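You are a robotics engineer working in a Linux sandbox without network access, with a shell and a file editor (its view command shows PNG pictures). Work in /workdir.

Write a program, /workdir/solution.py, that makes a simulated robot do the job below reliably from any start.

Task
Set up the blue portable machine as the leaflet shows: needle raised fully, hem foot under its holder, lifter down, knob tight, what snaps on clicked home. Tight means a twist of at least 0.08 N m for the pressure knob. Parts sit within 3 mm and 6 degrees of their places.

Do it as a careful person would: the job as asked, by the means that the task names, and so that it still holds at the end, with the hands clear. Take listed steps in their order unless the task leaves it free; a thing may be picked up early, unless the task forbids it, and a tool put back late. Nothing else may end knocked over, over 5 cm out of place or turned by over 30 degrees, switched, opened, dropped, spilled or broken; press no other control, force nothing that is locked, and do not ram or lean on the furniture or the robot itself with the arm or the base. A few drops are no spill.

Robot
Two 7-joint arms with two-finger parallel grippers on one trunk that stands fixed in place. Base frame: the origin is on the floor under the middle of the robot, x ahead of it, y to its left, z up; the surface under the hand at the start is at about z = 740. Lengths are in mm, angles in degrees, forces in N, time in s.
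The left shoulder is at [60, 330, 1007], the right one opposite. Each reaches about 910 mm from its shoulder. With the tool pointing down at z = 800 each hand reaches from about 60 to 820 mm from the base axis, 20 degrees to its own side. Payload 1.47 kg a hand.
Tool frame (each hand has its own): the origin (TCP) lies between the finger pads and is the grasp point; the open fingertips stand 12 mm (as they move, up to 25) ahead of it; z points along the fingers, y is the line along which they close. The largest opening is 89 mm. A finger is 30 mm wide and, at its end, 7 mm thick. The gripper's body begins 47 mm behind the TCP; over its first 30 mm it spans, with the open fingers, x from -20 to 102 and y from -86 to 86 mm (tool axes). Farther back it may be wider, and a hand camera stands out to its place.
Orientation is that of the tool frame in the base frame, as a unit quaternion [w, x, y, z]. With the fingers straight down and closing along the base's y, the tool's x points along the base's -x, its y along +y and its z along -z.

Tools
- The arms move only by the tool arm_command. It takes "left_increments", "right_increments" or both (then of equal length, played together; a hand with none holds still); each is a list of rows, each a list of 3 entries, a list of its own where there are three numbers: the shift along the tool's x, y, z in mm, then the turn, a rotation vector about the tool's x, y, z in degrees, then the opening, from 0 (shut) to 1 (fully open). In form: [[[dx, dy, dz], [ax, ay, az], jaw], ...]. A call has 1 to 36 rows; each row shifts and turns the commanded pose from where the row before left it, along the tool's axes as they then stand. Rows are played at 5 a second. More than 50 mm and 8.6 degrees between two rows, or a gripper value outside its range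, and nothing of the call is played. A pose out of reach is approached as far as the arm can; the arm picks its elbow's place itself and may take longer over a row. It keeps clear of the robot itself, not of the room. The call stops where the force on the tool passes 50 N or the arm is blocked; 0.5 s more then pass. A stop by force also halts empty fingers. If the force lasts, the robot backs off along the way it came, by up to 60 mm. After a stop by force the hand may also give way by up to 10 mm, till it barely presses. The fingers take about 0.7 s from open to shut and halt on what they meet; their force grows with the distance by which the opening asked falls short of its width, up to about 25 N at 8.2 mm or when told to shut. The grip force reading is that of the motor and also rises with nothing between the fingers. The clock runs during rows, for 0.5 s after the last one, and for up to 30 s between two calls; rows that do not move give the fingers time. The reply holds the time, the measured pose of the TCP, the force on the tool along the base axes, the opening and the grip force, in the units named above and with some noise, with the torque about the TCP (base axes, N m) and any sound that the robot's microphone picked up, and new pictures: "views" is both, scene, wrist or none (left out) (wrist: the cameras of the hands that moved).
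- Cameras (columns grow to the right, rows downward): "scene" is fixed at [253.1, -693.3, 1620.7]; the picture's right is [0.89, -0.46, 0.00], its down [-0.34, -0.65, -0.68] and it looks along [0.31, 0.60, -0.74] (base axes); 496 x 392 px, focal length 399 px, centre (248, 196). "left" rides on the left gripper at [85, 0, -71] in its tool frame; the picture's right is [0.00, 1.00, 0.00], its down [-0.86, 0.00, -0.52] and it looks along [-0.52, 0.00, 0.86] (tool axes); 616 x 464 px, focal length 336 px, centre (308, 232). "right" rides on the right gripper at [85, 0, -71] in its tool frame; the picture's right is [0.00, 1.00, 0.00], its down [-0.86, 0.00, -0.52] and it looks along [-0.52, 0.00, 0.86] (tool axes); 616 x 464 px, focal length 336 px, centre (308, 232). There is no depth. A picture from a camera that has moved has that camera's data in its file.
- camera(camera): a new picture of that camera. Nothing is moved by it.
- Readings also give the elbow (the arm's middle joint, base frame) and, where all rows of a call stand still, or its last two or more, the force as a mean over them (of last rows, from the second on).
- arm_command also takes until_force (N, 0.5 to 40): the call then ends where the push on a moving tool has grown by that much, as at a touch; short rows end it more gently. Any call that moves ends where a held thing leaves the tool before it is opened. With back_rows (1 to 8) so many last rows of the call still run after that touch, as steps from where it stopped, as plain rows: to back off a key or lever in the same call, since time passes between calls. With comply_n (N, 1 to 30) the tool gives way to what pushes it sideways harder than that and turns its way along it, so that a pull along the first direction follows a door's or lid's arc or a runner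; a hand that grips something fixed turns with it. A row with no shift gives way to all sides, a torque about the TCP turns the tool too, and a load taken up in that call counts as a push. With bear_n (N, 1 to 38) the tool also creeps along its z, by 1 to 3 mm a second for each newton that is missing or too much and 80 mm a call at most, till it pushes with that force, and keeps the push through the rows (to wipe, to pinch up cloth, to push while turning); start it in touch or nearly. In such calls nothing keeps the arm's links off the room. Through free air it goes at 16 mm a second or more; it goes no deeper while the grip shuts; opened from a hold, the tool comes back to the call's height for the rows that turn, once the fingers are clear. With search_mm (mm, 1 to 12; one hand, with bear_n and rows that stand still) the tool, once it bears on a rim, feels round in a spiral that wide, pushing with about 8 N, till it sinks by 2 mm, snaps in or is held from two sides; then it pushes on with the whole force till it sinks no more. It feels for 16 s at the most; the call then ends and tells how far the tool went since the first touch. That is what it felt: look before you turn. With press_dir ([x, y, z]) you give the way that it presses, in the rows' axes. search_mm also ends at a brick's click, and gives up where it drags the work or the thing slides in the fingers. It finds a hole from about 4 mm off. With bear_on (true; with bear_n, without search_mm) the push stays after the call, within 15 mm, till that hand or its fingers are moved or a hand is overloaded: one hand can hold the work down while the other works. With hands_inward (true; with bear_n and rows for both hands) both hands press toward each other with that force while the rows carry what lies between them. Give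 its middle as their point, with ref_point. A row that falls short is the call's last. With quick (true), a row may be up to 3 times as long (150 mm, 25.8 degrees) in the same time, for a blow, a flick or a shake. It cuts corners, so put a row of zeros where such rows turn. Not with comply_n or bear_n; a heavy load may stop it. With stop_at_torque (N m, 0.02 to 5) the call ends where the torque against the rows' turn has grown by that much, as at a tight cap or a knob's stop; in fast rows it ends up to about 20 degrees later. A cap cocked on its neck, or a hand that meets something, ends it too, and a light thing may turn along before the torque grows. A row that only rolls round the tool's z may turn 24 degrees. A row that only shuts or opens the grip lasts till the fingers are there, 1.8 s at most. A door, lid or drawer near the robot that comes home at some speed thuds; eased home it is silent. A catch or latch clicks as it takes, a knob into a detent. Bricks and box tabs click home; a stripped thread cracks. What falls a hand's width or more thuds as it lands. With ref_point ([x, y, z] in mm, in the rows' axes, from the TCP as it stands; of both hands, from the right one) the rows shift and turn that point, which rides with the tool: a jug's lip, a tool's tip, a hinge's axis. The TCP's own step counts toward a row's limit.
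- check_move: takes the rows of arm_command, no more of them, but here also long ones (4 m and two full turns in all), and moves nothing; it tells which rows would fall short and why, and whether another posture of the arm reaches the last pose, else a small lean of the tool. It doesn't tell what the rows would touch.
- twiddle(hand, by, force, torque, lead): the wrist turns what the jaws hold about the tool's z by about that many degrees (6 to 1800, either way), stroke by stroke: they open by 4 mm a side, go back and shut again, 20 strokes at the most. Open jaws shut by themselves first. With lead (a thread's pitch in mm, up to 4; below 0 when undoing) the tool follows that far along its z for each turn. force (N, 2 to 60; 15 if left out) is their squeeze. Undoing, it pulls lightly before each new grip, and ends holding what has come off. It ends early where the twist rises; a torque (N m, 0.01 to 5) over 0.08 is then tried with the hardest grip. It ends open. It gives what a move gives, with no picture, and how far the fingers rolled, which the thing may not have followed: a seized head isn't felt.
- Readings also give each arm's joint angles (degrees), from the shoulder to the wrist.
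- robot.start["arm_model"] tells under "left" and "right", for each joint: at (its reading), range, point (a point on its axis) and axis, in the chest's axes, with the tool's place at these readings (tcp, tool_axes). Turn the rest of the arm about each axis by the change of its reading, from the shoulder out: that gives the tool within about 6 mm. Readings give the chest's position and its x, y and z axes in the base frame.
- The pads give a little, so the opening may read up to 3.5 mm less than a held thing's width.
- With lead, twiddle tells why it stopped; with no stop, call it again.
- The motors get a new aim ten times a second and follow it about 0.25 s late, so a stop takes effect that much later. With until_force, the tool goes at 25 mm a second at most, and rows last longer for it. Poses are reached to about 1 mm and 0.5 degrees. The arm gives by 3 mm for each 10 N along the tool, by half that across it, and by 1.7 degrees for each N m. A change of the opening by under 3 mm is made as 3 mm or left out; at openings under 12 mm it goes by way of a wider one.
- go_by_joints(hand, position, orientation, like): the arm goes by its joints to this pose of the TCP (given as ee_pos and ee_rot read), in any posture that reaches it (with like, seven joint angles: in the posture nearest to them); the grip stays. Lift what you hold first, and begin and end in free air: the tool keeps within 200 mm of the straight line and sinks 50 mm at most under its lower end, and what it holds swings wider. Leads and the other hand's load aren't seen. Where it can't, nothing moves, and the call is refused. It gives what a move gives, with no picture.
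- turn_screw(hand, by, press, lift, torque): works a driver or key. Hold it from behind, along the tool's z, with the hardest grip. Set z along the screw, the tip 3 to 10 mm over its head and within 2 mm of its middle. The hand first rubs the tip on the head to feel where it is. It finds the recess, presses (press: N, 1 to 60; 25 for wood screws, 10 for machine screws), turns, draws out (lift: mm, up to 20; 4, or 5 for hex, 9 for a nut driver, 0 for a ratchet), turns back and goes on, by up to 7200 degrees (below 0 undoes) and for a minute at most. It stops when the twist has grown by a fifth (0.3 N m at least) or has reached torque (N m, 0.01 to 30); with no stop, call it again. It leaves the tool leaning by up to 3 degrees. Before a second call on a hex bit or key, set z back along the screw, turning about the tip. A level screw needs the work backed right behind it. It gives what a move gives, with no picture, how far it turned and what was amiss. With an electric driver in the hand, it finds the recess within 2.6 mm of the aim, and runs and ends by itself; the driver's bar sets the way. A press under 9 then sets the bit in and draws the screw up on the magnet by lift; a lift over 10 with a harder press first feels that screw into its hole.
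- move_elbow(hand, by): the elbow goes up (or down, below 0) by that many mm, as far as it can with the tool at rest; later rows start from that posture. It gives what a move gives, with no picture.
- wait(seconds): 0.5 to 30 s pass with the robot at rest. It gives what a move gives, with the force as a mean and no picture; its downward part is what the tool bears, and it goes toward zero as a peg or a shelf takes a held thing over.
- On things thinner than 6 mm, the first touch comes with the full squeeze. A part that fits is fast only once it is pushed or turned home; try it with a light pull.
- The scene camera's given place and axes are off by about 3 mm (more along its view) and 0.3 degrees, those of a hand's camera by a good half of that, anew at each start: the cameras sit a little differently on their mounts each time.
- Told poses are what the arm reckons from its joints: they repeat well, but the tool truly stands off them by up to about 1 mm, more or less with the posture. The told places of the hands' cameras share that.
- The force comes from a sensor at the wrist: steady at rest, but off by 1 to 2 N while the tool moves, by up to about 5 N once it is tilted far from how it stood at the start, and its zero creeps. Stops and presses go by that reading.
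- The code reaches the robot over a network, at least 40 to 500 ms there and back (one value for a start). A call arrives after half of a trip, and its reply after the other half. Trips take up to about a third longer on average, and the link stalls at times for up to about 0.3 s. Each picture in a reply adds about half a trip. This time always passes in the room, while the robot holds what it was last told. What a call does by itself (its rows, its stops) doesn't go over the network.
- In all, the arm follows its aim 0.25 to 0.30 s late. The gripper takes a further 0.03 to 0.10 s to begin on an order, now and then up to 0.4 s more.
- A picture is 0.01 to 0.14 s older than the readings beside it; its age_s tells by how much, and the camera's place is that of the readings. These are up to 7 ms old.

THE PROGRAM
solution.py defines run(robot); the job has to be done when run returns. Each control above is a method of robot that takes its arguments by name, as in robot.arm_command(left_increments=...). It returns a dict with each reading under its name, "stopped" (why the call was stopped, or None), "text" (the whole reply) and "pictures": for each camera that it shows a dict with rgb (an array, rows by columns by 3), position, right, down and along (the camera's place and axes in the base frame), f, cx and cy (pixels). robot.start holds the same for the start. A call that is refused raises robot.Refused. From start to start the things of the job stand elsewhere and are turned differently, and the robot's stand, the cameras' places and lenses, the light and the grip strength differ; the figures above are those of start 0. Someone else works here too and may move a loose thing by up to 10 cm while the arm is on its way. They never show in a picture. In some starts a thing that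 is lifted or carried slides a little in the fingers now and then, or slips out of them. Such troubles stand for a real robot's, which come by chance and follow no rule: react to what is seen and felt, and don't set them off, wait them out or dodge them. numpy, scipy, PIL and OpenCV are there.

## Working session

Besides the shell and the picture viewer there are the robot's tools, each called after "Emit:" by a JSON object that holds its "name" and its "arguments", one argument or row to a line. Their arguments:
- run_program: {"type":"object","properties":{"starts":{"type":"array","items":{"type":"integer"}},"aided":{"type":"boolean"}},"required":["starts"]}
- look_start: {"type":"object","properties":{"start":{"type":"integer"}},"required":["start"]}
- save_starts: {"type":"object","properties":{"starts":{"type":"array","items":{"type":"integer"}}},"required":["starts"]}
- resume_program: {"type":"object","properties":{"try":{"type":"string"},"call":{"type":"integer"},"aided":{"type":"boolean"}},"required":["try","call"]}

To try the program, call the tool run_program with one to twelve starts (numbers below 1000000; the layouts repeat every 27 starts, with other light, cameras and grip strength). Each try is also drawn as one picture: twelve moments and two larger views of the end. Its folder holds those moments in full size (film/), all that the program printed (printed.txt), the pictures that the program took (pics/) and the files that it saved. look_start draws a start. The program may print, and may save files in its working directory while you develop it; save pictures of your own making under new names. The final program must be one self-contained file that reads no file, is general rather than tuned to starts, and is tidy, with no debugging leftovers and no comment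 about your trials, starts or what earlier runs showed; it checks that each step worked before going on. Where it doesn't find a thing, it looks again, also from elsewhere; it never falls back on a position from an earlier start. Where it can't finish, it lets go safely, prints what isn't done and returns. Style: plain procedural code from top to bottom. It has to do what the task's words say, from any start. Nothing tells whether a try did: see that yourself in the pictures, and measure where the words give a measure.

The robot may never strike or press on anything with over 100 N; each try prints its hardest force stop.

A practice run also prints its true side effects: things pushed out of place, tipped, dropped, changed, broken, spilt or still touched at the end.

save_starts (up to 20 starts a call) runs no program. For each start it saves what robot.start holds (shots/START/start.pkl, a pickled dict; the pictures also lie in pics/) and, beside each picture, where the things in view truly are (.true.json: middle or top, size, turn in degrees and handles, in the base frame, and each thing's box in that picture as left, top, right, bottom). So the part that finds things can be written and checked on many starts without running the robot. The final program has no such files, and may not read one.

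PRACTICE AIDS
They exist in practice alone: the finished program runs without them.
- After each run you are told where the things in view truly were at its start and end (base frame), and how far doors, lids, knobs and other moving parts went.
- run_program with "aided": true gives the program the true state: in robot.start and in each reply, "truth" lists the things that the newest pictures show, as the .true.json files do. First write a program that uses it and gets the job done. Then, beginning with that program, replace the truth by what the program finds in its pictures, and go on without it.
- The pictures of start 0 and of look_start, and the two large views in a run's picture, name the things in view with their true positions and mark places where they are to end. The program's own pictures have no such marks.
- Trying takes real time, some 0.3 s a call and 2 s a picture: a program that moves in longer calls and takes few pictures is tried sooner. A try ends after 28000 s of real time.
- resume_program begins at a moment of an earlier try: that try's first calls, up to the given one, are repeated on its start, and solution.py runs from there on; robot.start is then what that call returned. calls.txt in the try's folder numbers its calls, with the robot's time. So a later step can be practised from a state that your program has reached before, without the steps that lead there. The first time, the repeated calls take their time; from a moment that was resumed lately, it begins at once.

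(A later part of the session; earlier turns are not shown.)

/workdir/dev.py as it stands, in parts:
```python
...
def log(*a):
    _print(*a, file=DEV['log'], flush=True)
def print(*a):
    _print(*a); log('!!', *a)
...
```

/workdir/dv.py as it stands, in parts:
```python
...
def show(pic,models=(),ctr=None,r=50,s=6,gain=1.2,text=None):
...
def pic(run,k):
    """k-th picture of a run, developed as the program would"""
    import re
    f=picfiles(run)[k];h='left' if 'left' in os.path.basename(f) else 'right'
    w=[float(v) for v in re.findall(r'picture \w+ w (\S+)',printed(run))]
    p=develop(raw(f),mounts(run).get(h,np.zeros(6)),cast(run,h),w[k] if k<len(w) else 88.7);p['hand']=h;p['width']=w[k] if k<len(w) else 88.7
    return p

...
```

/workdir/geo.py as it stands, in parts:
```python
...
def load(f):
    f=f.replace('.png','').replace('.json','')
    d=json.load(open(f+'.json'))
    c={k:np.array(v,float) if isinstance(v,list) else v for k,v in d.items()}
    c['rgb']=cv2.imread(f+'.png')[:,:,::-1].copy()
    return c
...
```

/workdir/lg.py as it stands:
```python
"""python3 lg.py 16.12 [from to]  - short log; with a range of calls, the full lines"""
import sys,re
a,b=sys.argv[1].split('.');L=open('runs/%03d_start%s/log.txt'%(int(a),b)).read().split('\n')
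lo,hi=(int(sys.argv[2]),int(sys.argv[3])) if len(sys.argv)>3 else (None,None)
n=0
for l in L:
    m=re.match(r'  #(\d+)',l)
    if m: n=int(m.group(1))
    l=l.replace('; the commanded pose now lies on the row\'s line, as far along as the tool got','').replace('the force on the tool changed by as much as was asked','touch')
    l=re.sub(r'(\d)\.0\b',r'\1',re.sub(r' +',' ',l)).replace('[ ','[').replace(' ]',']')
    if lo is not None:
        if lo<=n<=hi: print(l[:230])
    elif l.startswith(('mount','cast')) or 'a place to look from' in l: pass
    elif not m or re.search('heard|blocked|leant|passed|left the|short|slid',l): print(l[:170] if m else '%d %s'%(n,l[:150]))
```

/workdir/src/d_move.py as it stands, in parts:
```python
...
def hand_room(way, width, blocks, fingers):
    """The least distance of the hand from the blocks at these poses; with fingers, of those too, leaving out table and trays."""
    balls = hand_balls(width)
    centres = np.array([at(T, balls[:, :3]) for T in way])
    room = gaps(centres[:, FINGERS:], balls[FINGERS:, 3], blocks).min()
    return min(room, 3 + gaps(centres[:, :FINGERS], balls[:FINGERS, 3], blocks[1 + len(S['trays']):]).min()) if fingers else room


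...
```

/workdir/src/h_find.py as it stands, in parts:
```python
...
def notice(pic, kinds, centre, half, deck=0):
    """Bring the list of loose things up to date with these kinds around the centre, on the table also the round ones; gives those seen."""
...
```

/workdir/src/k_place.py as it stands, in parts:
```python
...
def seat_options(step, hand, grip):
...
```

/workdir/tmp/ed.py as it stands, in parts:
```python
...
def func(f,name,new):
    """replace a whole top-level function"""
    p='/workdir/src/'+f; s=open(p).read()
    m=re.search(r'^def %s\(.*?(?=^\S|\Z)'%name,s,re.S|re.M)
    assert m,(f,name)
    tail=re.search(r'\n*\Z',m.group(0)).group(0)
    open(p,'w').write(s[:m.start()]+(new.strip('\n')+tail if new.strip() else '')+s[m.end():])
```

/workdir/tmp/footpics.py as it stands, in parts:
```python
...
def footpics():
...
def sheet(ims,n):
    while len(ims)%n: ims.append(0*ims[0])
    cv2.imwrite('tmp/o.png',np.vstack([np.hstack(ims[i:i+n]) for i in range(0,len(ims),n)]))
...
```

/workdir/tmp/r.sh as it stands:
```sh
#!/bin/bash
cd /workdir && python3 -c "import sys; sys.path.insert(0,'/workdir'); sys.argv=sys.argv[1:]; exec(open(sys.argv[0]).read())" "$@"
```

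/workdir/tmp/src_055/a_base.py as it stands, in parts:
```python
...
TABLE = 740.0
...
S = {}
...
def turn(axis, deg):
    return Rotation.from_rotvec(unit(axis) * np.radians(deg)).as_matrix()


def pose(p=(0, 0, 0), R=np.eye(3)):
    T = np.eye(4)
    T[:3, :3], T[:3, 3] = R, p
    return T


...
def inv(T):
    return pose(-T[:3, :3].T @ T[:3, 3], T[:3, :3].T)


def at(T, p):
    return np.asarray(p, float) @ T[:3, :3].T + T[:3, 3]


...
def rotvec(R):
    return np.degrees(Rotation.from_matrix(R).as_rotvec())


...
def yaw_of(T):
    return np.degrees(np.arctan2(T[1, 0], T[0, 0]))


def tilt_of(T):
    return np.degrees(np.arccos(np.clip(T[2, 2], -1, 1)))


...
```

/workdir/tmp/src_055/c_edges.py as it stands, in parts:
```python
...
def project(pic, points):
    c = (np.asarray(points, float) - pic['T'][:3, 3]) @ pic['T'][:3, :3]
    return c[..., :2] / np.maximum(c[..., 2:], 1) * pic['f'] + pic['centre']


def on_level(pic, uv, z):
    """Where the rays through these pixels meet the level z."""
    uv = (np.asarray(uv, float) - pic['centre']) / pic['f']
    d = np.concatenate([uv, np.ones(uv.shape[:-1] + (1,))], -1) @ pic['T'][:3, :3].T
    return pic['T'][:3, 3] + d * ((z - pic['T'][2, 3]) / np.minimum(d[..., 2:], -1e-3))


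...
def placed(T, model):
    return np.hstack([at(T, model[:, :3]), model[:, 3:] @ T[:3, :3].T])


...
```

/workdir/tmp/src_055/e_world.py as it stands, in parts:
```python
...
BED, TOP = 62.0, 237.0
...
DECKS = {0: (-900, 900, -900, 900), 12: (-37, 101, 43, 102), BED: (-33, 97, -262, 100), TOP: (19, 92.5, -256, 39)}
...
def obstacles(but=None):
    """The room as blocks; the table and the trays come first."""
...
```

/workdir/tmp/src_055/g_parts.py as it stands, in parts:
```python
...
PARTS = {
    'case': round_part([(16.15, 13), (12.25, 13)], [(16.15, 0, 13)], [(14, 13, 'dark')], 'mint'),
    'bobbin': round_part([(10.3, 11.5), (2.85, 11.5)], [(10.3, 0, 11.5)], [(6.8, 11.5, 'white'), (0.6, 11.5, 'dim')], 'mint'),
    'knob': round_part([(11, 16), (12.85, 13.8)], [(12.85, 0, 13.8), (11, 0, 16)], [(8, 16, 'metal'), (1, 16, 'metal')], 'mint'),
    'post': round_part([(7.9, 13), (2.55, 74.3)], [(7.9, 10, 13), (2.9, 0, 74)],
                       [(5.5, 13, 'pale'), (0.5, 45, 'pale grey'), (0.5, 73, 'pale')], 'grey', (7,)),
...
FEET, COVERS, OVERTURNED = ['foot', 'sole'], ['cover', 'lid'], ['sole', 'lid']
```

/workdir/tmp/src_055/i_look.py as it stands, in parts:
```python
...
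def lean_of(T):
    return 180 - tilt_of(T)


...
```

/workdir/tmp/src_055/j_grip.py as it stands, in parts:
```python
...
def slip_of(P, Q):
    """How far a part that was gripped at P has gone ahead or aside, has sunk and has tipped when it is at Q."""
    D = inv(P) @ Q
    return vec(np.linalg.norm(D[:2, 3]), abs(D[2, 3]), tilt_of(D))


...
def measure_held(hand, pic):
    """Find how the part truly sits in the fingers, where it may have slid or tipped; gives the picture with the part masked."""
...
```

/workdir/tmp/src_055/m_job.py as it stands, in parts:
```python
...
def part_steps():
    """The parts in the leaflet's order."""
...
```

```bash
cd /workdir && python3 sm.py 57 | cut -c1-260; python3 lg.py 57.75 | sed -n '/fit hook cover/,$p' | cut -c1-170 | head -90
```

```text
-- 75
  hook cover 101 t 139 | 129 moved [-0.1 -0.7 2.9 0.3 -10. 0.7] 0.87 | 132 moved [-1.4 -0. 1.3 0. -10. 0.7] 0.93 | 143 the hook cover does not go in | 156 regrip | 158 the part has left the fingers | 186 stopped in row 5 (right hand): the held thing left the t
  END t 364 | 
-- 76
  bobbin case 25 t 56 | 33 the bobbin case does not stay where it was seen | 37 the bobbin case is not where it was seen
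  hook cover 111 t 182 | 130 regrip
  right spool post 473 t 792 | 497 moved [-4.5 -0.1 0.9 0. 4.1 -0. ] 0.86
  hem foot 770 t 1211 | [-0.5 1. 0. 0. 0. -2. ]
  END t 1304 | 
-- 77
  hem foot 733 t 1175 | [-1.5 -1. 0. 0. 0. 2. ]
  END t 1266 | 
-- 79
  left felt 462 t 875 | 489 moved [0.1 0.1 -3.8 -0. 0. -0. ] 0.89
  hem foot 713 t 1306 | [0. 0.5 0. 0. 0. 2. ]
  END t 1405 | 
-- 80
  hem foot 750 t 1353 | 772 stopped in row 3 (left hand): the held thing left the tool | 788 the fingers met something on their way to the hem foot | 811 regrip | [-2. 0.5 0. 0. 0. -2. ]
  END t 1568 | 
-- 81
  hem foot 767 t 1202 | [-2. 0. 0. 0. 0. 0.]
  END t 1289 | 
-- 82
  hook cover 93 t 142 | 99 the hook cover is not where it was seen
  bed extension 142 t 212 | 161 stopped in row 8 (left hand): the held thing left the tool
  hem foot 761 t 1197 | [-1.5 0. 0. 0. 0. 0. ]
  END t 1293 | 
-- 83
  hook cover 85 t 163 | 112 moved [0.6 0.3 -0.7 0.1 -6. 0.2] 0.98 | 115 moved [0.5 0.8 -1.7 -0.3 -6. 0.4] 0.91
  bed extension 133 t 251 | 153 regrip
  hem foot 739 t 1429 | [-1.5 0.5 0. 0. 0. 0. ]
  END t 1536 | 
-- 85
  bed extension 138 t 217 | 163 moved [0. -0. -6. 0.1 0.1 0.1] 0.87 | 166 moved [-0.1 0.1 -5.8 0.2 0.2 0.1] 0.80
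  hem foot 771 t 1204 | [-1. 0. 0. 0. 0. 0.]
  END t 1282 | 
-- 86
  bed extension 138 t 201 | 163 regrip
  hem foot 762 t 1204 | [0. 0. 0. 0. 0. 0.]
  END t 1282 | 
-- 87
  hook cover 90 t 136 | 111 regrip
  yellow reel 599 t 954 | 611 the yellow reel does not stay where it was seen | 615 the yellow reel is not where it was seen
  hem foot 757 t 1176 | [-2. 0. 0. 0. 0. 0.]
  END t 1255 | 
-- 88
  hem foot 755 t 1100 | 776 regrip | [-0.5 -0.5 0. 0. 0. 0. ]
  END t 1225 | 
101 ===== fit hook cover call 101 t 139 cpu 33
106 begin_at the hook cover 0.4s ('left', 'cost 58', 'head 58 lean 41', [27, 22, -13, 119, -61, 39, 126])
108 notice 1.4s cover(666,339,750|56 0.74)
108 locate cover [666.9 339.4 750.5 -13. 6.4 56.9] 0.92 
111 locate cover [666.8 339.3 750.9 -13.9 6.3 56.7] 0.90 
127 begin_at the place of the hook cover 1.4s ('left', 'cost 53', 'head 0 lean 52', [63, 39, -2, 106, 94, -42, -47])
129 held moved [-0.1 -0.7 2.9 0.3 -10. 0.7] 0.87
129 marks [1.4 1.1 0. 0.] 0.74 M [593.3 -14. 740.] 0.12
132 held moved [-1.4 -0. 1.3 0. -10. 0.7] 0.93
134  height 12.9
135  height 11.6
137  height 5.4
138  height 5.1
140  height 4.8
141  height 4.8
143 !! Trying again: the hook cover does not go in
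144  refused [64, 18, 5, 122, 93, -40, -39] [62, 8, 5, 125, 60, -15, -8] it found no way there; nothing moved
145  refused [56, 9, 11, 124, 62, -16, -10] [59, -1, 5, 128, 27, 10, 24] it found no way there; nothing moved
151 held moved [-0.3 -0.3 -2.6 0. -0. -0.2] 0.93
154  refused [60, -1, -3, 145, -24, 2, 38] [53, 7, -2, 153, -13, -32, 6] it found no way there; nothing moved
156 begin_at a bare place on the table 0.8s ('left', 'cost 50', 'head -59 lean 51', [54, 27, -1, 150, -8, -49, 1])
 #157 t224 l [349.3 -97.9 814.3] F [0.2 -0.4 0.3] tz -0.00 w 0 stopped in row 1 (left hand): the held thing left the tool
158 !! Trying again: the part has left the fingers
164 notice 8.5s extension(467,-55,738|-112 0.98) cover(379,-84,741|-56 0.83)
165 begin_at the hook cover 0.1s ('right', 'cost 36', 'head -56 lean 50', [73, 25, -5, 115, -38, 78, 146])
167 notice 2.2s cover(379,-84,740|-56 0.85)
167 locate cover [380.1 -84.7 740. -0. -0. -56.3] 0.88 
170 locate cover [380.2 -84.9 740. 0. 0. -56.5] 0.80 
181 begin_at the place of the hook cover 0.3s ('right', 'cost 116', 'head 0 lean 52', [34, 14, 5, 131, -106, 31, 134])
183 held moved [-0. 0.1 -0.6 -0.6 0. -0.7] 0.96
183 marks [-1.2 -1.7 -0.5 0.] 0.88 M [592.1 -15.7 739.5] 0.15
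 #184 t265 r [582.3 -38.9 844.9] F [0. -0.3 -0.2] tz -0.00 w 0 stopped in row 5 (right hand): the held thing left the tool
186 !! Trying again: stopped in row 5 (right hand): the held thing left the tool; the commanded pose is now the measured one
192 notice 8.8s extension(470,-52,740|-112 0.98) knob(593,195,745|0 0.69)
198 notice 3.8s cover(590,-5,802|178 0.60) cover(586,45,802|90 0.50)
200 begin_at the hook cover 0.5s ('left', 'cost 520', 'head -92 lean 49', [1, 25, 4, 107, 56, 63, -122])
202 notice 1.2s lid(602,71,801|88 0.59) lid(633,71,801|91 0.50) lid(586,-85,802|0 0.42)
202 !! Trying again: the hook cover is not where it was seen
205 begin_at the hook cover 0.4s ('left', 'cost 205', 'head 0 lean 57', [47, 26, 7, 139, 62, -52, -18])
207 notice 1.3s cover(586,-7,802|1 0.66) cover(577,59,801|90 0.56)
207 !! Trying again: the hook cover is not where it was seen
208 begin_at the hook cover 0.2s ('left', 'cost 179', 'head 0 lean 58', [62, 35, 2, 117, 86, -53, -37])
210 notice 1.4s cover(597,2,801|90 0.57) cover(579,-25,802|-90 0.50)
210 !! Trying again: the hook cover is not where it was seen
214 begin_at the hook cover 0.9s ('right', 'cost 539', 'head 0 lean 35', [25, 8, 14, 127, -58, 29, 86])
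216 notice 1.3s lid(597,1,801|88 0.50) cover(591,38,802|92 0.44)
216 !! Trying again: the hook cover is not where it was seen
219 notice 1.3s lid(604,44,801|90 0.53) cover(588,0,802|179 0.48) cover(598,-26,802|89 0.47)
223 notice 1.2s cover(615,53,801|88 0.57) cover(586,-6,801|0 0.53)
225 begin_at the hook cover 0.3s ('right', 'cost 250', 'head 0 lean 50', [52, 29, 10, 115, 94, -47, -54])
227 notice 1.4s cover(589,-5,802|179 0.60) lid(579,45,801|89 0.56)
227 locate cover [588.8 -4.7 806. 9.4 4.2 -179.1] 0.64 
227 !! Trying again: the hook cover lies otherwise than it seemed
231 begin_at the hook cover 0.3s ('left', 'cost 274', 'head -91 lean 77', [-17, 39, 13, 108, 72, 77, -146])
233 notice 1.4s cover(597,5,800|89 0.49) cover(652,-6,802|-91 0.47)
233 !! Giving up: the hook cover is not where it was seen. Not done: hook cover, bed extension, empty bobbin, pressure knob, left spool post, right spool 
234 ===== END t 364 cpu 82
234 
```

```bash
cd /workdir && python3 lg.py 57.75 127 235 | grep picture | tr '\n' ' '; ls runs/057_start75/dbg_* | tr '\n' ' ' | sed 's/runs.057_start75.//g'; python3 lg.py 57.75 111 143 | cut -c1-140
```

```text
 #129 P19 picture left w 5.9  #132 P20 picture left w 5.9  #151 P21 picture left w 5.9  #158 P22 picture left w 0  #164 P23 picture right w 88.9  #167 P24 picture right w 88.9  #170 P25 picture right w 16.8  #183 P26 picture right w 5.9  #192 P27 picture left w 88.9  #198 P28 picture right w 88.9  #202 P29 picture left w 88.9  #207 P30 picture left w 88.9  #210 P31 picture left w 88.9  #216 P32 picture right w 88.9  #219 P33 picture right w 88.9  #223 P34 picture right w 88.9  #227 P35 picture right w 88.9  #233 P36 picture left w 88.9 dbg_007_loc.jpg dbg_008_loc.jpg dbg_009_held.jpg dbg_009_marks.jpg dbg_010_held.jpg dbg_011_insp.jpg dbg_012_loc.jpg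 dbg_013_loc.jpg dbg_014_held.jpg dbg_014_marks.jpg dbg_015_held.jpg dbg_016_insp.jpg dbg_017_loc.jpg dbg_018_loc.jpg dbg_019_held.jpg dbg_019_marks.jpg dbg_020_held.jpg dbg_021_held.jpg dbg_024_loc.jpg dbg_025_loc.jpg dbg_026_held.jpg dbg_026_marks.jpg dbg_035_loc.jpg  #111 P18 picture left w 17.6
locate cover [666.8 339.3 750.9 -13.9 6.3 56.7] 0.90 
 #112 t155 l [679.7 327.7 805.3] F [0.5 -0.4 0.] tz -0.00 w 17.6 
 #113 t157 l [680.8 327. 787.2] F [0.5 -0.3 0.2] tz -0.01 w 17.6 until_force=6 
 #114 t158 l [679.8 327.8 787.4] F [0.6 -0.3 0.1] tz -0.01 w 17.6 
 #115 t159 l [679.8 327.7 786.3] F [0.6 -0.3 0.1] tz -0.01 w 17.6 
 #116 t160 l [680.1 326.3 786.1] F [0.6 -0.2 0.] tz -0.00 w 17.6 
 #117 t161 l [680. 327.6 786.6] F [0.5 -0.2 -0.1] tz -0.00 w 17.6 
 #118 t162 l [680.2 327.7 787.1] F [0.5 0. 0.5] tz 0.04 w 6.2 
 #119 t163 l [679.8 327.2 805.1] F [0.5 -0.3 -0.3] tz -0.00 w 6.2 
 #120 t164 l [680.2 326.7 832.1] F [0.9 -0.3 0.1] tz -0.00 w 6.2 
 #121 t167 l [676.2 268.3 829.1] F [0.5 -0.2 -0.2] tz 0.00 w 5.9 travel 
 #122 t169 l [693.4 255.9 861.1] F [0.6 -0.1 0.] tz 0.01 w 5.9 
 #123 t170 l [697.3 303.8 892.5] F [0.7 -0.4 0.] tz -0.01 w 5.9 
 #124 t172 l [654. 386. 897.9] F [0.7 -0.3 -0.1] tz 0.01 w 5.9 
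 #125 t173 l [593.8 169.2 895.8] F [0.5 -0.1 -0.1] tz -0.01 w 5.9 
 #126 t174 l [450. 18.4 892.8] F [0.8 -0.3 -0.2] tz 0.00 w 5.9 
 #127 t176 l [520.9 -38.2 852.7] F [0.5 -0.1 -0.1] tz -0.01 w 5.9 
begin_at the place of the hook cover 1.4s ('left', 'cost 53', 'head 0 lean 52', [63, 39, -2, 106, 94, -42, -47])
 #128 t176 l [520.5 -38. 853.2] F [0.6 -0.3 -0.1] tz -0.00 w 5.9 
 #129 P19 picture left w 5.9
held moved [-0.1 -0.7 2.9 0.3 -10. 0.7] 0.87
marks [1.4 1.1 0. 0.] 0.74 M [593.3 -14. 740.] 0.12
 #130 t178 l [587.2 -37.2 844.4] F [-4.1 0. -0.5] tz -0.10 w 5.9 
 #131 t179 l [587.1 -37.2 844.4] F [-4.2 0.1 -0.3] tz -0.10 w 5.9 
 #132 P20 picture left w 5.9
held moved [-1.4 -0. 1.3 0. -10. 0.7] 0.93
 #133 t180 l [590.8 -35.5 845.6] F [-4.2 1. 0.8] tz -0.18 w 5.9 
 #134 t182 l [590.6 -38. 842.4] F [-2.8 -1.2 -2.4] tz 0.05 w 5.9 until_force=6 stopped in row 4 (left hand): touch
 height 12.9
 #135 t183 l [591.3 -37.4 841.1] F [-3.4 -0.1 -1.4] tz -0.05 w 5.9 until_force=6 stopped in row 4 (left hand): touch
 height 11.6
 #136 t186 l [589.2 -37.3 834.4] F [0.3 -0.4 1.1] tz -0.01 w 5.9 bear_n=10 search_mm=4 the left tool went since the first touch: [-2.6, 0.6,
 #137 t188 l [588.9 -37.3 834.5] F [0.3 -0.2 0.9] tz -0.01 w 5.9 bear_n=1 
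 height 5.4
 #138 t189 l [588.8 -37.8 834.3] F [0. -0.3 2.3] tz -0.01 w 5.9 until_force=6 stopped in row 3 (left hand): touch
 height 5.1
 #139 t196 l [587.7 -37.2 834.] F [1.5 -1.1 1.6] tz 0.01 w 5.9 bear_n=10 search_mm=4 the left tool went since the first touch: [-1.1, 0.5, 0
 #140 t198 l [587.7 -37.3 834.] F [1.6 -0.9 1.1] tz 0.01 w 5.9 bear_n=1 
 height 4.8
 #141 t199 l [587.8 -37.4 834.] F [1.1 -0.4 1.4] tz 0.00 w 5.9 until_force=6 stopped in row 3 (left hand): touch
 height 4.8
 #142 t200 l [581.9 -38.6 845.5] F [0.8 -0.4 -0.1] tz -0.01 w 5.9 until_force=10 
 #143 t203 l [519.6 -36.9 852.3] F [0.6 -0.3 0.4] tz -0.01 w 5.9 until_force=10 
!! Trying again: the hook cover does not go in
```

```bash
cd /workdir && cat > tmp/t78.py <<'EOF'
exec(open('tmp/footpics.py').read())
d='runs/057_start75/'
ims=[cv2.imread(d+f) for f in ('dbg_019_held.jpg','dbg_020_held.jpg','dbg_021_held.jpg','dbg_026_held.jpg')]
row=np.hstack(ims)
ims=[show(pic('57.75',k),[],r=None,s=0.865,text=str(k))[:400,:533] for k in (20,28,35)]
r2=np.hstack(ims); r2=np.pad(r2,((0,0),(0,1600-r2.shape[1]),(0,0)))
cv2.imwrite('tmp/o.png',np.vstack([row,r2]))
EOF
tmp/r.sh tmp/t78.py
```

```text
(no output)
```

View /workdir/tmp/o.png

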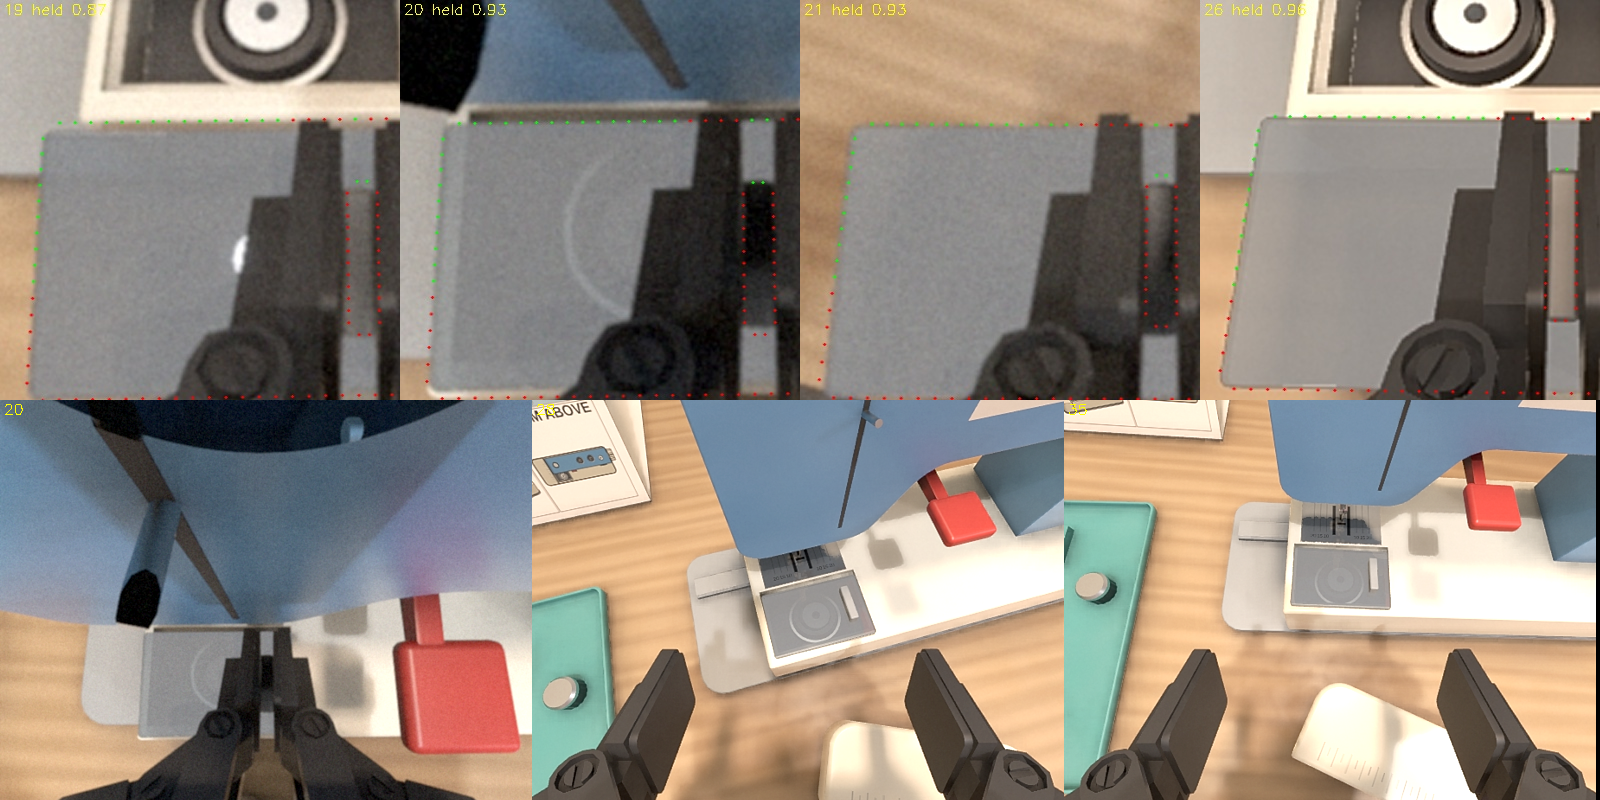

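```bash
cd /workdir && cat > tmp/e78.py <<'EOF'
exec(open('tmp/ed.py').read())
func('h_find.py','on_deck','''
def on_deck(kind, T, deck):
    """Whether T lies within the deck's bounds; the feed slots look much like a foot, and the cover's recess like a lid."""
    x, y, _ = at(inv(S['machine']), T[:3, 3])
    lookalike = deck == BED and (kind == 'lid' or np.hypot(x - 46, y) < 13)
    return DECKS[deck][0] < x < DECKS[deck][1] and DECKS[deck][2] < y < DECKS[deck][3] and not lookalike
''')
EOF
python3 tmp/e78.py; cat > tmp/t77.py <<'EOF'
exec(open('tmp/footpics.py').read())
S.update(pickle.load(open('runs/057_start75/state_0101.pkl','rb')))
S['lost']=Z; S['things']=[]
r='57.75'
for k in range(28,37):
    p=pic(r,k); c=on_level(p,p['centre'],TABLE+BED); S['things']=[]
    print(r,k,['%s(%d,%d,%d|%d t%d %.2f)'%(t['kind'],*t['T'][:3,3],yaw_of(t['T']),tilt_of(t['T']),t['score']) for t in notice(p,COVERS,c,200,BED) if t['kind'] in COVERS])
# held fits
_fp=fit_part
def fit_part(*a):
    o=_fp(*a); FITS.append(o); return o
step=part_steps()[2]; grip=step['holds'][0]
for k in (19,20,21):
    p=pic(r,k); FITS=[]
    S['left'].update(width=5.9,held=dict(kind='cover',G=grip['G'],first=grip['G'],width=5.2,grip=grip))
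    measure_held('left',p); first=p['tool']@inv(grip['G'])
    print(k); 
    for Q,s in FITS: D=inv(first)@Q; print('   ',D[:3,3].round(1),rotvec(D[:3,:3]).round(1),'%.2f'%s,'%.2f'%(s-min(np.minimum(slip_of(first,Q)*0.03,0.12).sum(),0.27)))
EOF
tmp/r.sh tmp/t77.py; grep -h -B3 -A0 "held moved" runs/05[37]_*/log.txt >/dev/null; python3 - <<'EOF'
import glob,re
for d in sorted(glob.glob('/workdir/runs/04[5-7]_*')+glob.glob('/workdir/runs/05[3-7]_*')):
    try: L=open(d+'/log.txt').read()
    except: continue
    i=L.find('fit hook cover')
    if i<0: continue
    L=L[i:]; L=L[:L.find('=====')]
    m=re.findall(r'P(\d+) picture \w+ w \S+\nheld moved \[([^\]]*)\] (\S+)',L)
    odd=[x for x in m if abs(float(x[1].split()[4]))>2 or abs(float(x[1].split()[2]))>2]
    if odd: print(d[-12:],re.findall(r'locate cover \[([^\]]*)\]',L)[1],' | '.join('P%s [%s] %s'%x for x in m),'heights',re.findall(r'height (\S+)',L)[:4])
EOF
```

```text
57.75 28 ['cover(590,-14,801|0 t5 0.81)', 'cover(586,45,802|90 t1 0.50)']
57.75 29 ['cover(589,-13,801|0 t3 0.82)', 'cover(602,71,801|88 t9 0.54)', 'cover(633,71,801|91 t6 0.47)']
57.75 30 ['cover(591,-13,801|0 t2 0.81)', 'cover(577,59,801|90 t0 0.55)']
57.75 31 ['cover(591,-14,801|0 t1 0.93)']
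57.75 32 ['cover(588,-15,801|-1 t8 0.86)']
57.75 33 ['cover(588,-15,799|0 t1 0.78)']
57.75 34 ['cover(586,-14,800|0 t1 0.66)', 'cover(615,53,801|88 t14 0.57)']
57.75 35 ['cover(590,-14,800|0 t4 0.93)', 'cover(583,45,801|90 t9 0.53)']
57.75 36 ['cover(589,-11,802|-1 t3 0.75)', 'cover(650,-5,802|-89 t0 0.44)']
19
20
21
/045_start35 483.6 392.  745.9  -6.  -10.2 -96.6 P18 [ 0.  -0.1  0.2  1.4 10.  -0.1] 0.76 | P21 [ 0.1  0.2 -0.1  0.1  0.1  0.1] 0.93 | P22 [ 0.1  0.2 -0.1  0.3 -0.1  0.1] 0.95 heights ['6.3', '2.8', '2.8']
/045_start60 420.7  34.2 740.   -0.   -0.   92.2 P21 [ 0.8  0.  -0.1 -0.1  0.   0.2] 0.93 | P24 [ 3.   0.2 -3.7  0.4 -5.9 -0.3] 0.96 | P25 [ 3.3 -0.1 -4.6 -0.2 -4.   0.4] 0.89 heights ['6.9', '-0.3', '-0.3']
/046_start40 546.6 273.3 751.4 -36.9  -0.7 169.3 P21 [ 6.3 -0.   0.2  0.2 -2.1  0.1] 0.93 | P22 [ 6.2  0.3 -0.2  0.  -6.  -0.2] 1.00 heights ['7.3', '2.2', '2.2']
/046_start48 667.4 336.6 751.2 -14.1   8.2  56.5 P22 [ -0.4  -0.2   2.1   0.5 -12.    0.7] 0.82 | P23 [ -1.4  -0.2   1.5   0.6 -12.1   0.8] 0.89 heights ['14.3', '13.7', '5.2', '5.2']
/047_start71 665.3 278.8 749.   -8.8  -2.9 137.8 P18 [ 0.8  0.5 -1.2  0.2  2.1  0.1] 0.87 | P21 [-0.2 -0.4  0.5  0.7 -0.   0.1] 0.89 | P22 [-0.5  0.  -0.2  0.3 -0.   0. ] 0.96 heights ['6.6', '0.8', '0.8']
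/053_start67 544.7 272.  750.6 -36.7  -1.6 168.9 P18 [ 6.8  0.2 -4.8 -0.4 -2.  -0.6] 0.93 | P19 [ 6.7 -0.1 -4.  -0.6 -0.  -0.6] 0.93 heights ['7.2', '2.8', '2.8']
/053_start72 595.5 351.4 740.    0.   -0.  -75.7 P19 [ 0.1  0.1 -0.4 -0.   2.1  0.1] 0.87 | P22 [ 0.8  0.3 -0.1  0.1  0.  -0.1] 0.91 | P23 [ 0.9  0.3 -0.   0.1  0.  -0.1] 0.96 heights ['6.9', '2.7', '2.7']
/055_start16  489.8   32.5  740.     0.     0.  -174.7 P8 [ 1.3  0.4 -0.5 -0.2  0.1  0. ] 0.80 | P17 [-0.4 -0.8  2.4  0.5  0.   0.3] 0.93 | P18 [-0.8  0.3 -0.1  0.1 -0.   0.1] 0.93 heights ['7.5', '0.5', '0.5']
/057_start75 666.8 339.3 750.9 -13.9   6.3  56.7 P19 [ -0.1  -0.7   2.9   0.3 -10.    0.7] 0.87 | P20 [ -1.4  -0.    1.3   0.  -10.    0.7] 0.93 | P21 [-0.3 -0.3 -2.6  0.  -0.  -0.2] 0.93 | P26 [-0.   0.1 -0.6 -0.6  0.  -0.7] 0.96 heights ['12.9', '11.6', '5.4', '5.1']
/057_start83 421.7 286.1 745.2  -7.7   8.9 157.4 P19 [ 0.6  0.3 -0.7  0.1 -6.   0.2] 0.98 | P20 [ 0.5  0.8 -1.7 -0.3 -6.   0.4] 0.91 heights ['6.9', '1.9', '1.9']
```

```bash
cd /workdir && cat > tmp/t77.py <<'EOF'
exec(open('tmp/footpics.py').read())
import dv
S.update(pickle.load(open('runs/057_start75/state_0101.pkl','rb')))
_fp=fit_part
def fp(*a):
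    o=_fp(*a); FITS.append(o); return o
dv.fit_part=fp
step=part_steps()[2]; grip=step['holds'][0]; ims=[]
for r,k in (('57.75',19),('57.75',20),('57.75',21),('46.48',22),('46.48',23),('57.83',19),('57.83',20),('46.40',22)):
    p=pic(r,k); FITS=[]
    S['left'].update(width=5.9,held=dict(kind='cover',G=grip['G'],first=grip['G'],width=5.2,grip=grip))
    measure_held('left',p); first=p['tool']@inv(grip['G'])
    print(r,k); 
    for Q,s in FITS: D=inv(first)@Q; print('   ',D[:3,3].round(1),rotvec(D[:3,:3]).round(1),'%.2f'%s,'%.2f'%(s-min(np.minimum(slip_of(first,Q)*0.03,0.12).sum(),0.27)))
    ims.append(show(p,[placed(first,PARTS['cover']['edges'])],ctr=project(p,at(first,(0,-12,3))),r=75,s=3.2,gain=1.6,text='%s %d'%(r,k)))
sheet(ims,4)
EOF
tmp/r.sh tmp/t77.py
```

```text
57.75 19
    [0.5 0.1 0.5] [ 0.3 -0.   2.2] 0.52 0.49
    [0.5 0.1 0.5] [ 0.3 -0.   2.2] 0.52 0.49
    [-0.2 -0.5  3.9] [-0.1 -0.   0.2] 0.61 0.48
    [ 0.2 -0.   0.4] [-0.2 -0.   1.7] 0.41 0.40
    [ 0.1 -0.6  2.6] [ 0.8 -0.   1. ] 0.65 0.53
    [-0.1 -0.4  3.4] [ 0.3 -0.   0.4] 0.59 0.47
    [-0.4 -0.7  3.4] [-0.4 -8.   0.1] 0.67 0.43
    [-0.3 -0.7  3.1] [ 0.  -8.   0.3] 0.70 0.46
    [-0.3 -0.6  3. ] [ -0.1 -10.    0.5] 0.87 0.64
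    [-0.2 -0.4  2.5] [ -0.  -10.1   0.7] 0.80 0.59
    [-0.3 -0.7  3.1] [  0.  -10.    0.5] 0.87 0.63
    [-0.1 -0.7  2.9] [  0.3 -10.    0.7] 0.87 0.64
    [-0.2 -0.8  3. ] [  0.7 -12.    0.6] 0.87 0.64
    [-0.1 -0.7  2.9] [  0.7 -12.    0.6] 0.85 0.62
57.75 20
    [-0.7  0.7 -0.4] [-0.5  0.   0.1] 0.59 0.54
    [-0.7  0.7 -0.4] [-0.5  0.   0.1] 0.59 0.54
    [-1.2 -0.5  1.2] [ 0.1 -0.   0.5] 0.70 0.62
    [-0.4  0.3 -1.9] [0.6 0.  0.7] 0.70 0.61
    [-0.8  0.3 -0.6] [-0.8 -0.  -0.2] 0.67 0.61
    [  2.1   0.3 -11.1] [ 0.2 -0.   0.5] 0.43 0.25
    [ 1.7  0.2 -9.6] [ 0.1 -0.   0.5] 0.50 0.33
    [ 1.3  0.  -8.2] [-0.  -0.   0.5] 0.46 0.30
    [-1.3  0.2  0.8] [ 0.4 -6.   0.6] 0.70 0.51
    [-1.4  0.1  1. ] [ 0.3 -8.1  0.6] 0.78 0.59
    [-1.4 -0.   1.3] [  0.  -10.    0.7] 0.93 0.73
    [-1.   0.6 -0. ] [ -0.3 -10.1   0.5] 0.76 0.60
    [-1.5 -0.2  1.7] [  0.3 -12.    0.5] 0.91 0.70
    [-1.   0.7 -0.1] [ -0.6 -12.    0.3] 0.85 0.69
    [-1.3  0.4  0.8] [ -0.5 -14.   -0.3] 0.87 0.69
    [-1.4  0.2  1.2] [ -0.3 -16.   -0.4] 0.83 0.63
57.75 21
    [-0.4 -0.8 -1. ] [-0.6 -0.   0.1] 0.63 0.56
    [-0.4 -0.8 -1. ] [-0.6 -0.   0.1] 0.63 0.56
    [-0.4  0.2 -3.7] [-0.5 -0.   0.1] 0.76 0.63
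    [-0.3 -0.2 -3.1] [ 0.4 -0.  -0.2] 0.78 0.68
    [-0.3 -0.3 -2.8] [ 0.3 -0.  -0.3] 0.74 0.64
    [ 0.2  0.  -3.9] [ 0.9 -0.   0.7] 0.76 0.61
    [-0.1 -0.2 -3. ] [ 0.3 -0.   0. ] 0.76 0.66
    [-0.3 -0.3 -2.6] [ 0.  -0.  -0.2] 0.80 0.71
    [-0.4  0.5 -4.3] [-0.4 -2.   0.2] 0.83 0.63
    [-0.3 -0.1 -3.4] [ 0.4 -2.  -0.2] 0.85 0.68
    [-0.5  0.4 -4.3] [-0.3 -4.  -0.2] 0.80 0.55
    [-0.4 -0.1 -3.6] [ 0.4 -4.  -0.4] 0.93 0.70
    [-0.4 -0.1 -3.3] [ 0.2 -4.  -0.5] 0.93 0.70
    [-0.4  0.  -3.5] [ 0.2 -6.  -0.4] 0.93 0.70
    [-0.4  0.  -3.2] [ 0.  -6.  -0.4] 0.91 0.68
46.48 22
    [0.1 0.2 0.5] [ 0.8 -0.   1.3] 0.46 0.41
    [0.1 0.2 0.5] [ 0.8 -0.   1.3] 0.46 0.41
    [-0.3 -0.2  2.2] [ 0.5 -0.  -0.1] 0.57 0.48
    [-0.4  0.1  2.5] [ 0.2 -0.  -0.2] 0.54 0.45
    [ 0.1 -0.   0.4] [ 0.5 -0.   1.4] 0.48 0.45
    [-0.1 -0.2  1.6] [ 1.1 -0.   0.4] 0.61 0.52
    [-0.3  0.2  2.1] [ 0.7 -0.   0. ] 0.57 0.48
    [-0.6 -0.1  2.3] [ 0.3 -8.  -0.2] 0.61 0.40
    [-0.5 -0.2  2. ] [  0.5 -10.    0.3] 0.70 0.50
    [-0.5 -0.2  2.1] [  0.4 -10.    0.3] 0.70 0.50
    [-0.5 -0.1  2. ] [  0.4 -12.    0.6] 0.80 0.61
    [-0.4 -0.2  2.1] [  0.6 -12.    0.7] 0.83 0.63
    [-0.4 -0.3  2.3] [  0.4 -12.    0.7] 0.83 0.62
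    [-0.7 -0.6  3. ] [  0.5 -14.   -0. ] 0.83 0.59
    [-0.7 -0.6  3.1] [  0.5 -14.    0. ] 0.83 0.59
46.48 23
    [-0.7  0.5 -0.5] [-0.9  0.1  0.1] 0.76 0.70
    [-0.7  0.5 -0.5] [-0.9  0.1  0.1] 0.76 0.70
57.83 19
    [ 0.7  0.1 -0.2] [ 0.1 -0.   0.1] 0.70 0.67
    [ 0.7  0.1 -0.2] [ 0.1 -0.   0.1] 0.70 0.67
    [ 0.6 -0.2 -0.1] [-0.2 -0.1 -0.1] 0.63 0.61
    [0.5 0.1 0.2] [-0.6 -0.  -0.3] 0.72 0.68
    [0.4 0.2 0.5] [-0.8 -0.  -0.4] 0.70 0.65
    [ 0.8 -0.2 -0.6] [ 0.5 -0.   0.3] 0.70 0.65
    [ 0.7  0.1 -0.3] [ 0.2 -0.   0.1] 0.70 0.67
    [ 0.8 -0.1 -0.7] [ 0.5 -0.   0.3] 0.72 0.66
    [ 0.7  0.2 -0.7] [ 0.3 -2.   0.2] 0.74 0.64
    [ 0.7  0.3 -0.9] [ 0.4 -4.1  0.2] 0.87 0.70
    [ 0.7  0.3 -1. ] [ 0.5 -4.   0.3] 0.91 0.74
    [ 0.6  0.3 -0.7] [ 0.1 -6.   0.2] 0.98 0.82
    [ 0.6  0.3 -0.8] [ 0.2 -6.   0.3] 0.98 0.81
    [ 0.5  0.2 -0.6] [ 0.4 -8.   0. ] 0.91 0.76
    [ 0.6  0.3 -0.8] [ 0.6 -8.   0.1] 0.96 0.79
    [ 0.5  0.1 -0.4] [ 0.5 -9.9  0.2] 0.83 0.68
57.83 20
    [ 0.3  0.3 -0.6] [-0.8  0.  -0.5] 0.54 0.49
    [ 0.3  0.3 -0.6] [-0.8  0.  -0.5] 0.54 0.49
    [ 0.6  0.3 -2.1] [ 0.  -0.   0.3] 0.70 0.61
    [ 0.3  0.3 -1.1] [-0.5 -0.  -0.5] 0.54 0.49
    [-0.4 -0.1  1.8] [-0.3 -0.   0.2] 0.48 0.41
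    [ 0.7  0.3 -2.2] [0.1 0.  0.4] 0.72 0.63
    [ 0.6  0.7 -2. ] [-0.   0.   0.3] 0.67 0.59
    [ 0.6  0.8 -2.2] [ 0.1 -2.   0.3] 0.63 0.47
    [ 0.2  0.5 -1.1] [-0.1 -4.   0.4] 0.74 0.57
    [ 0.6  0.9 -2.2] [ 0.  -4.1  0.3] 0.83 0.61
    [ 0.6  1.  -2.3] [ 0.1 -6.   0.4] 0.89 0.67
    [ 0.6  1.  -2.3] [ 0.  -6.   0.4] 0.91 0.69
    [ 0.4  0.8 -2. ] [ 0.1 -8.   0. ] 0.87 0.66
    [ 0.5  0.8 -2. ] [ 0.4 -8.   0.1] 0.87 0.66
46.40 22
    [ 0.6  0.1 -0. ] [ 0.1 -0.1 -0.2] 0.33 0.31
    [ 0.6  0.1 -0. ] [ 0.1 -0.1 -0.2] 0.33 0.31
    [ 0.1 -0.1 -6.5] [-0.1 -0.  -0.2] 0.41 0.29
    [ 0.3  0.4 -4. ] [ 0.3 -0.  -0.3] 0.39 0.26
    [ 0.5  0.3 -0.4] [ 0.1 -0.  -0.3] 0.33 0.30
    [ 6.1 -0.   1.1] [-0.3 -0.1 -0.3] 0.76 0.61
    [ 6.3 -0.   0.8] [ 0.1 -0.1 -0. ] 0.76 0.62
    [6.2 0.  1.1] [-0.1 -0.  -0.1] 0.76 0.61
    [6.3 0.1 0.3] [ 0.2 -2.   0.1] 0.89 0.70
    [6.4 0.1 0.2] [ 0.2 -2.1  0.1] 0.89 0.71
    [6.3 0.2 0. ] [-0.1 -4.  -0. ] 0.96 0.72
    [ 6.3  0.2 -0.1] [-0. -4.  0.] 0.96 0.71
    [ 6.4  0.3 -0.2] [ 0.1 -4.   0.1] 0.96 0.71
    [ 6.2  0.3 -0.2] [ 0.  -6.  -0.2] 1.00 0.75
    [ 6.3  0.4 -0.3] [ 0.1 -5.9 -0.1] 0.96 0.71
    [ 6.3  0.4 -0.4] [ 0.1 -7.9 -0.1] 0.80 0.55
```

View /workdir/tmp/o.png

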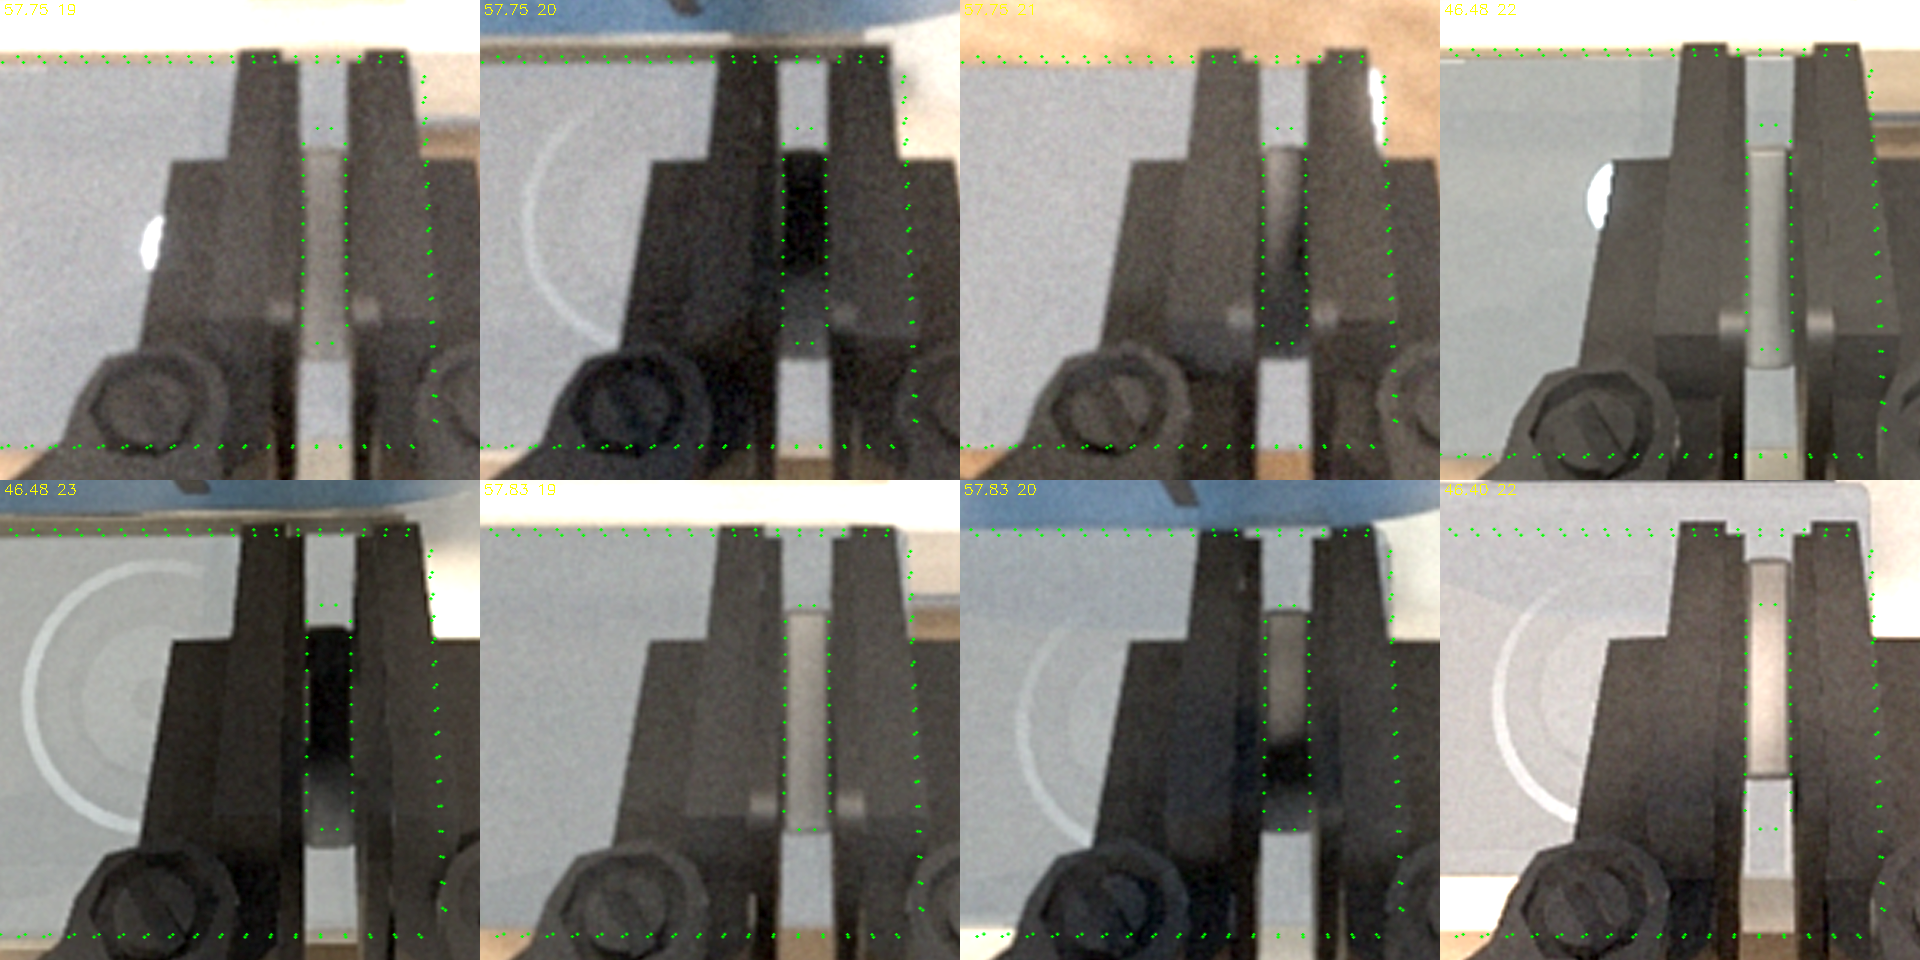

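```bash
cd /workdir && cat > tmp/t79.py <<'EOF'
from dv import *
S.update(pickle.load(open('runs/057_start75/state_0101.pkl','rb')))
steps=part_steps()
for step in steps:
    grip=step['holds'][0]; out=[]
    for tip in (-16,-12,-10,-8,-6,-4,-2,0,4,8,12,16):
        G=pose(R=turn(Y,-tip))@grip['G']
        o=seat_options(step,'left',dict(grip,G=G)); o=o[len(o)//2]
        out.append('%d:%.0f'%(lean_of(o['way'][2]),hand_room(o['way'][:3],o['width'],obstacles(),False)))
    print('%-18s'%step['name'],' '.join(out))
EOF
tmp/r.sh tmp/t79.py
```

```text
bobbin case        35:-27 40:-16 41:-11 44:-6 46:-0 48:5 50:7 52:6 55:3 59:1 63:-1 68:-2
wound bobbin       35:-27 40:-16 41:-11 44:-5 46:0 48:6 50:9 52:8 55:6 59:4 63:2 68:-0
hook cover         35:-27 40:-17 41:-11 44:-6 46:-1 48:4 50:7 52:9 55:14 59:18 63:15 68:13
bed extension      16:-30 12:-29 10:-30 8:-30 6:-30 4:-30 2:-30 0:-30 4:-24 8:-17 12:-13 16:-7
empty bobbin       24:19 28:19 30:19 32:19 34:20 36:20 38:20 40:20 44:18 48:16 52:14 55:12
pressure knob      11:23 15:23 17:23 19:23 21:23 23:23 25:23 27:23 31:23 35:23 39:24 43:24
left spool post    26:36 30:36 32:36 34:35 36:35 38:35 40:35 42:35 46:34 50:33 54:33 58:32
right spool post   26:36 30:36 32:36 34:35 36:35 38:35 40:35 42:35 46:32 50:30 54:27 58:25
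left felt          23:38 28:38 30:38 32:37 34:37 36:37 37:37 40:37 44:37 48:36 52:34 55:32
right felt         23:34 28:35 30:35 32:34 34:33 36:33 37:32 40:31 44:29 48:27 52:25 55:23
red reel           23:56 28:56 30:56 32:56 34:56 36:56 37:56 40:55 44:55 48:55 52:54 55:52
yellow reel        23:50 28:51 30:51 32:52 34:52 36:53 37:52 40:51 44:49 48:47 52:45 55:42
left spool cap     23:87 28:87 30:86 32:86 34:86 36:85 37:85 40:84 44:83 48:82 52:81 55:79
right spool cap    23:83 28:83 30:83 32:83 34:83 36:83 37:83 40:83 44:82 48:80 52:78 55:75
hem foot           50:-34 54:-24 56:-19 59:-14 61:-9 63:-5 65:0 67:5 71:9 74:1 79:-6 82:-15
```

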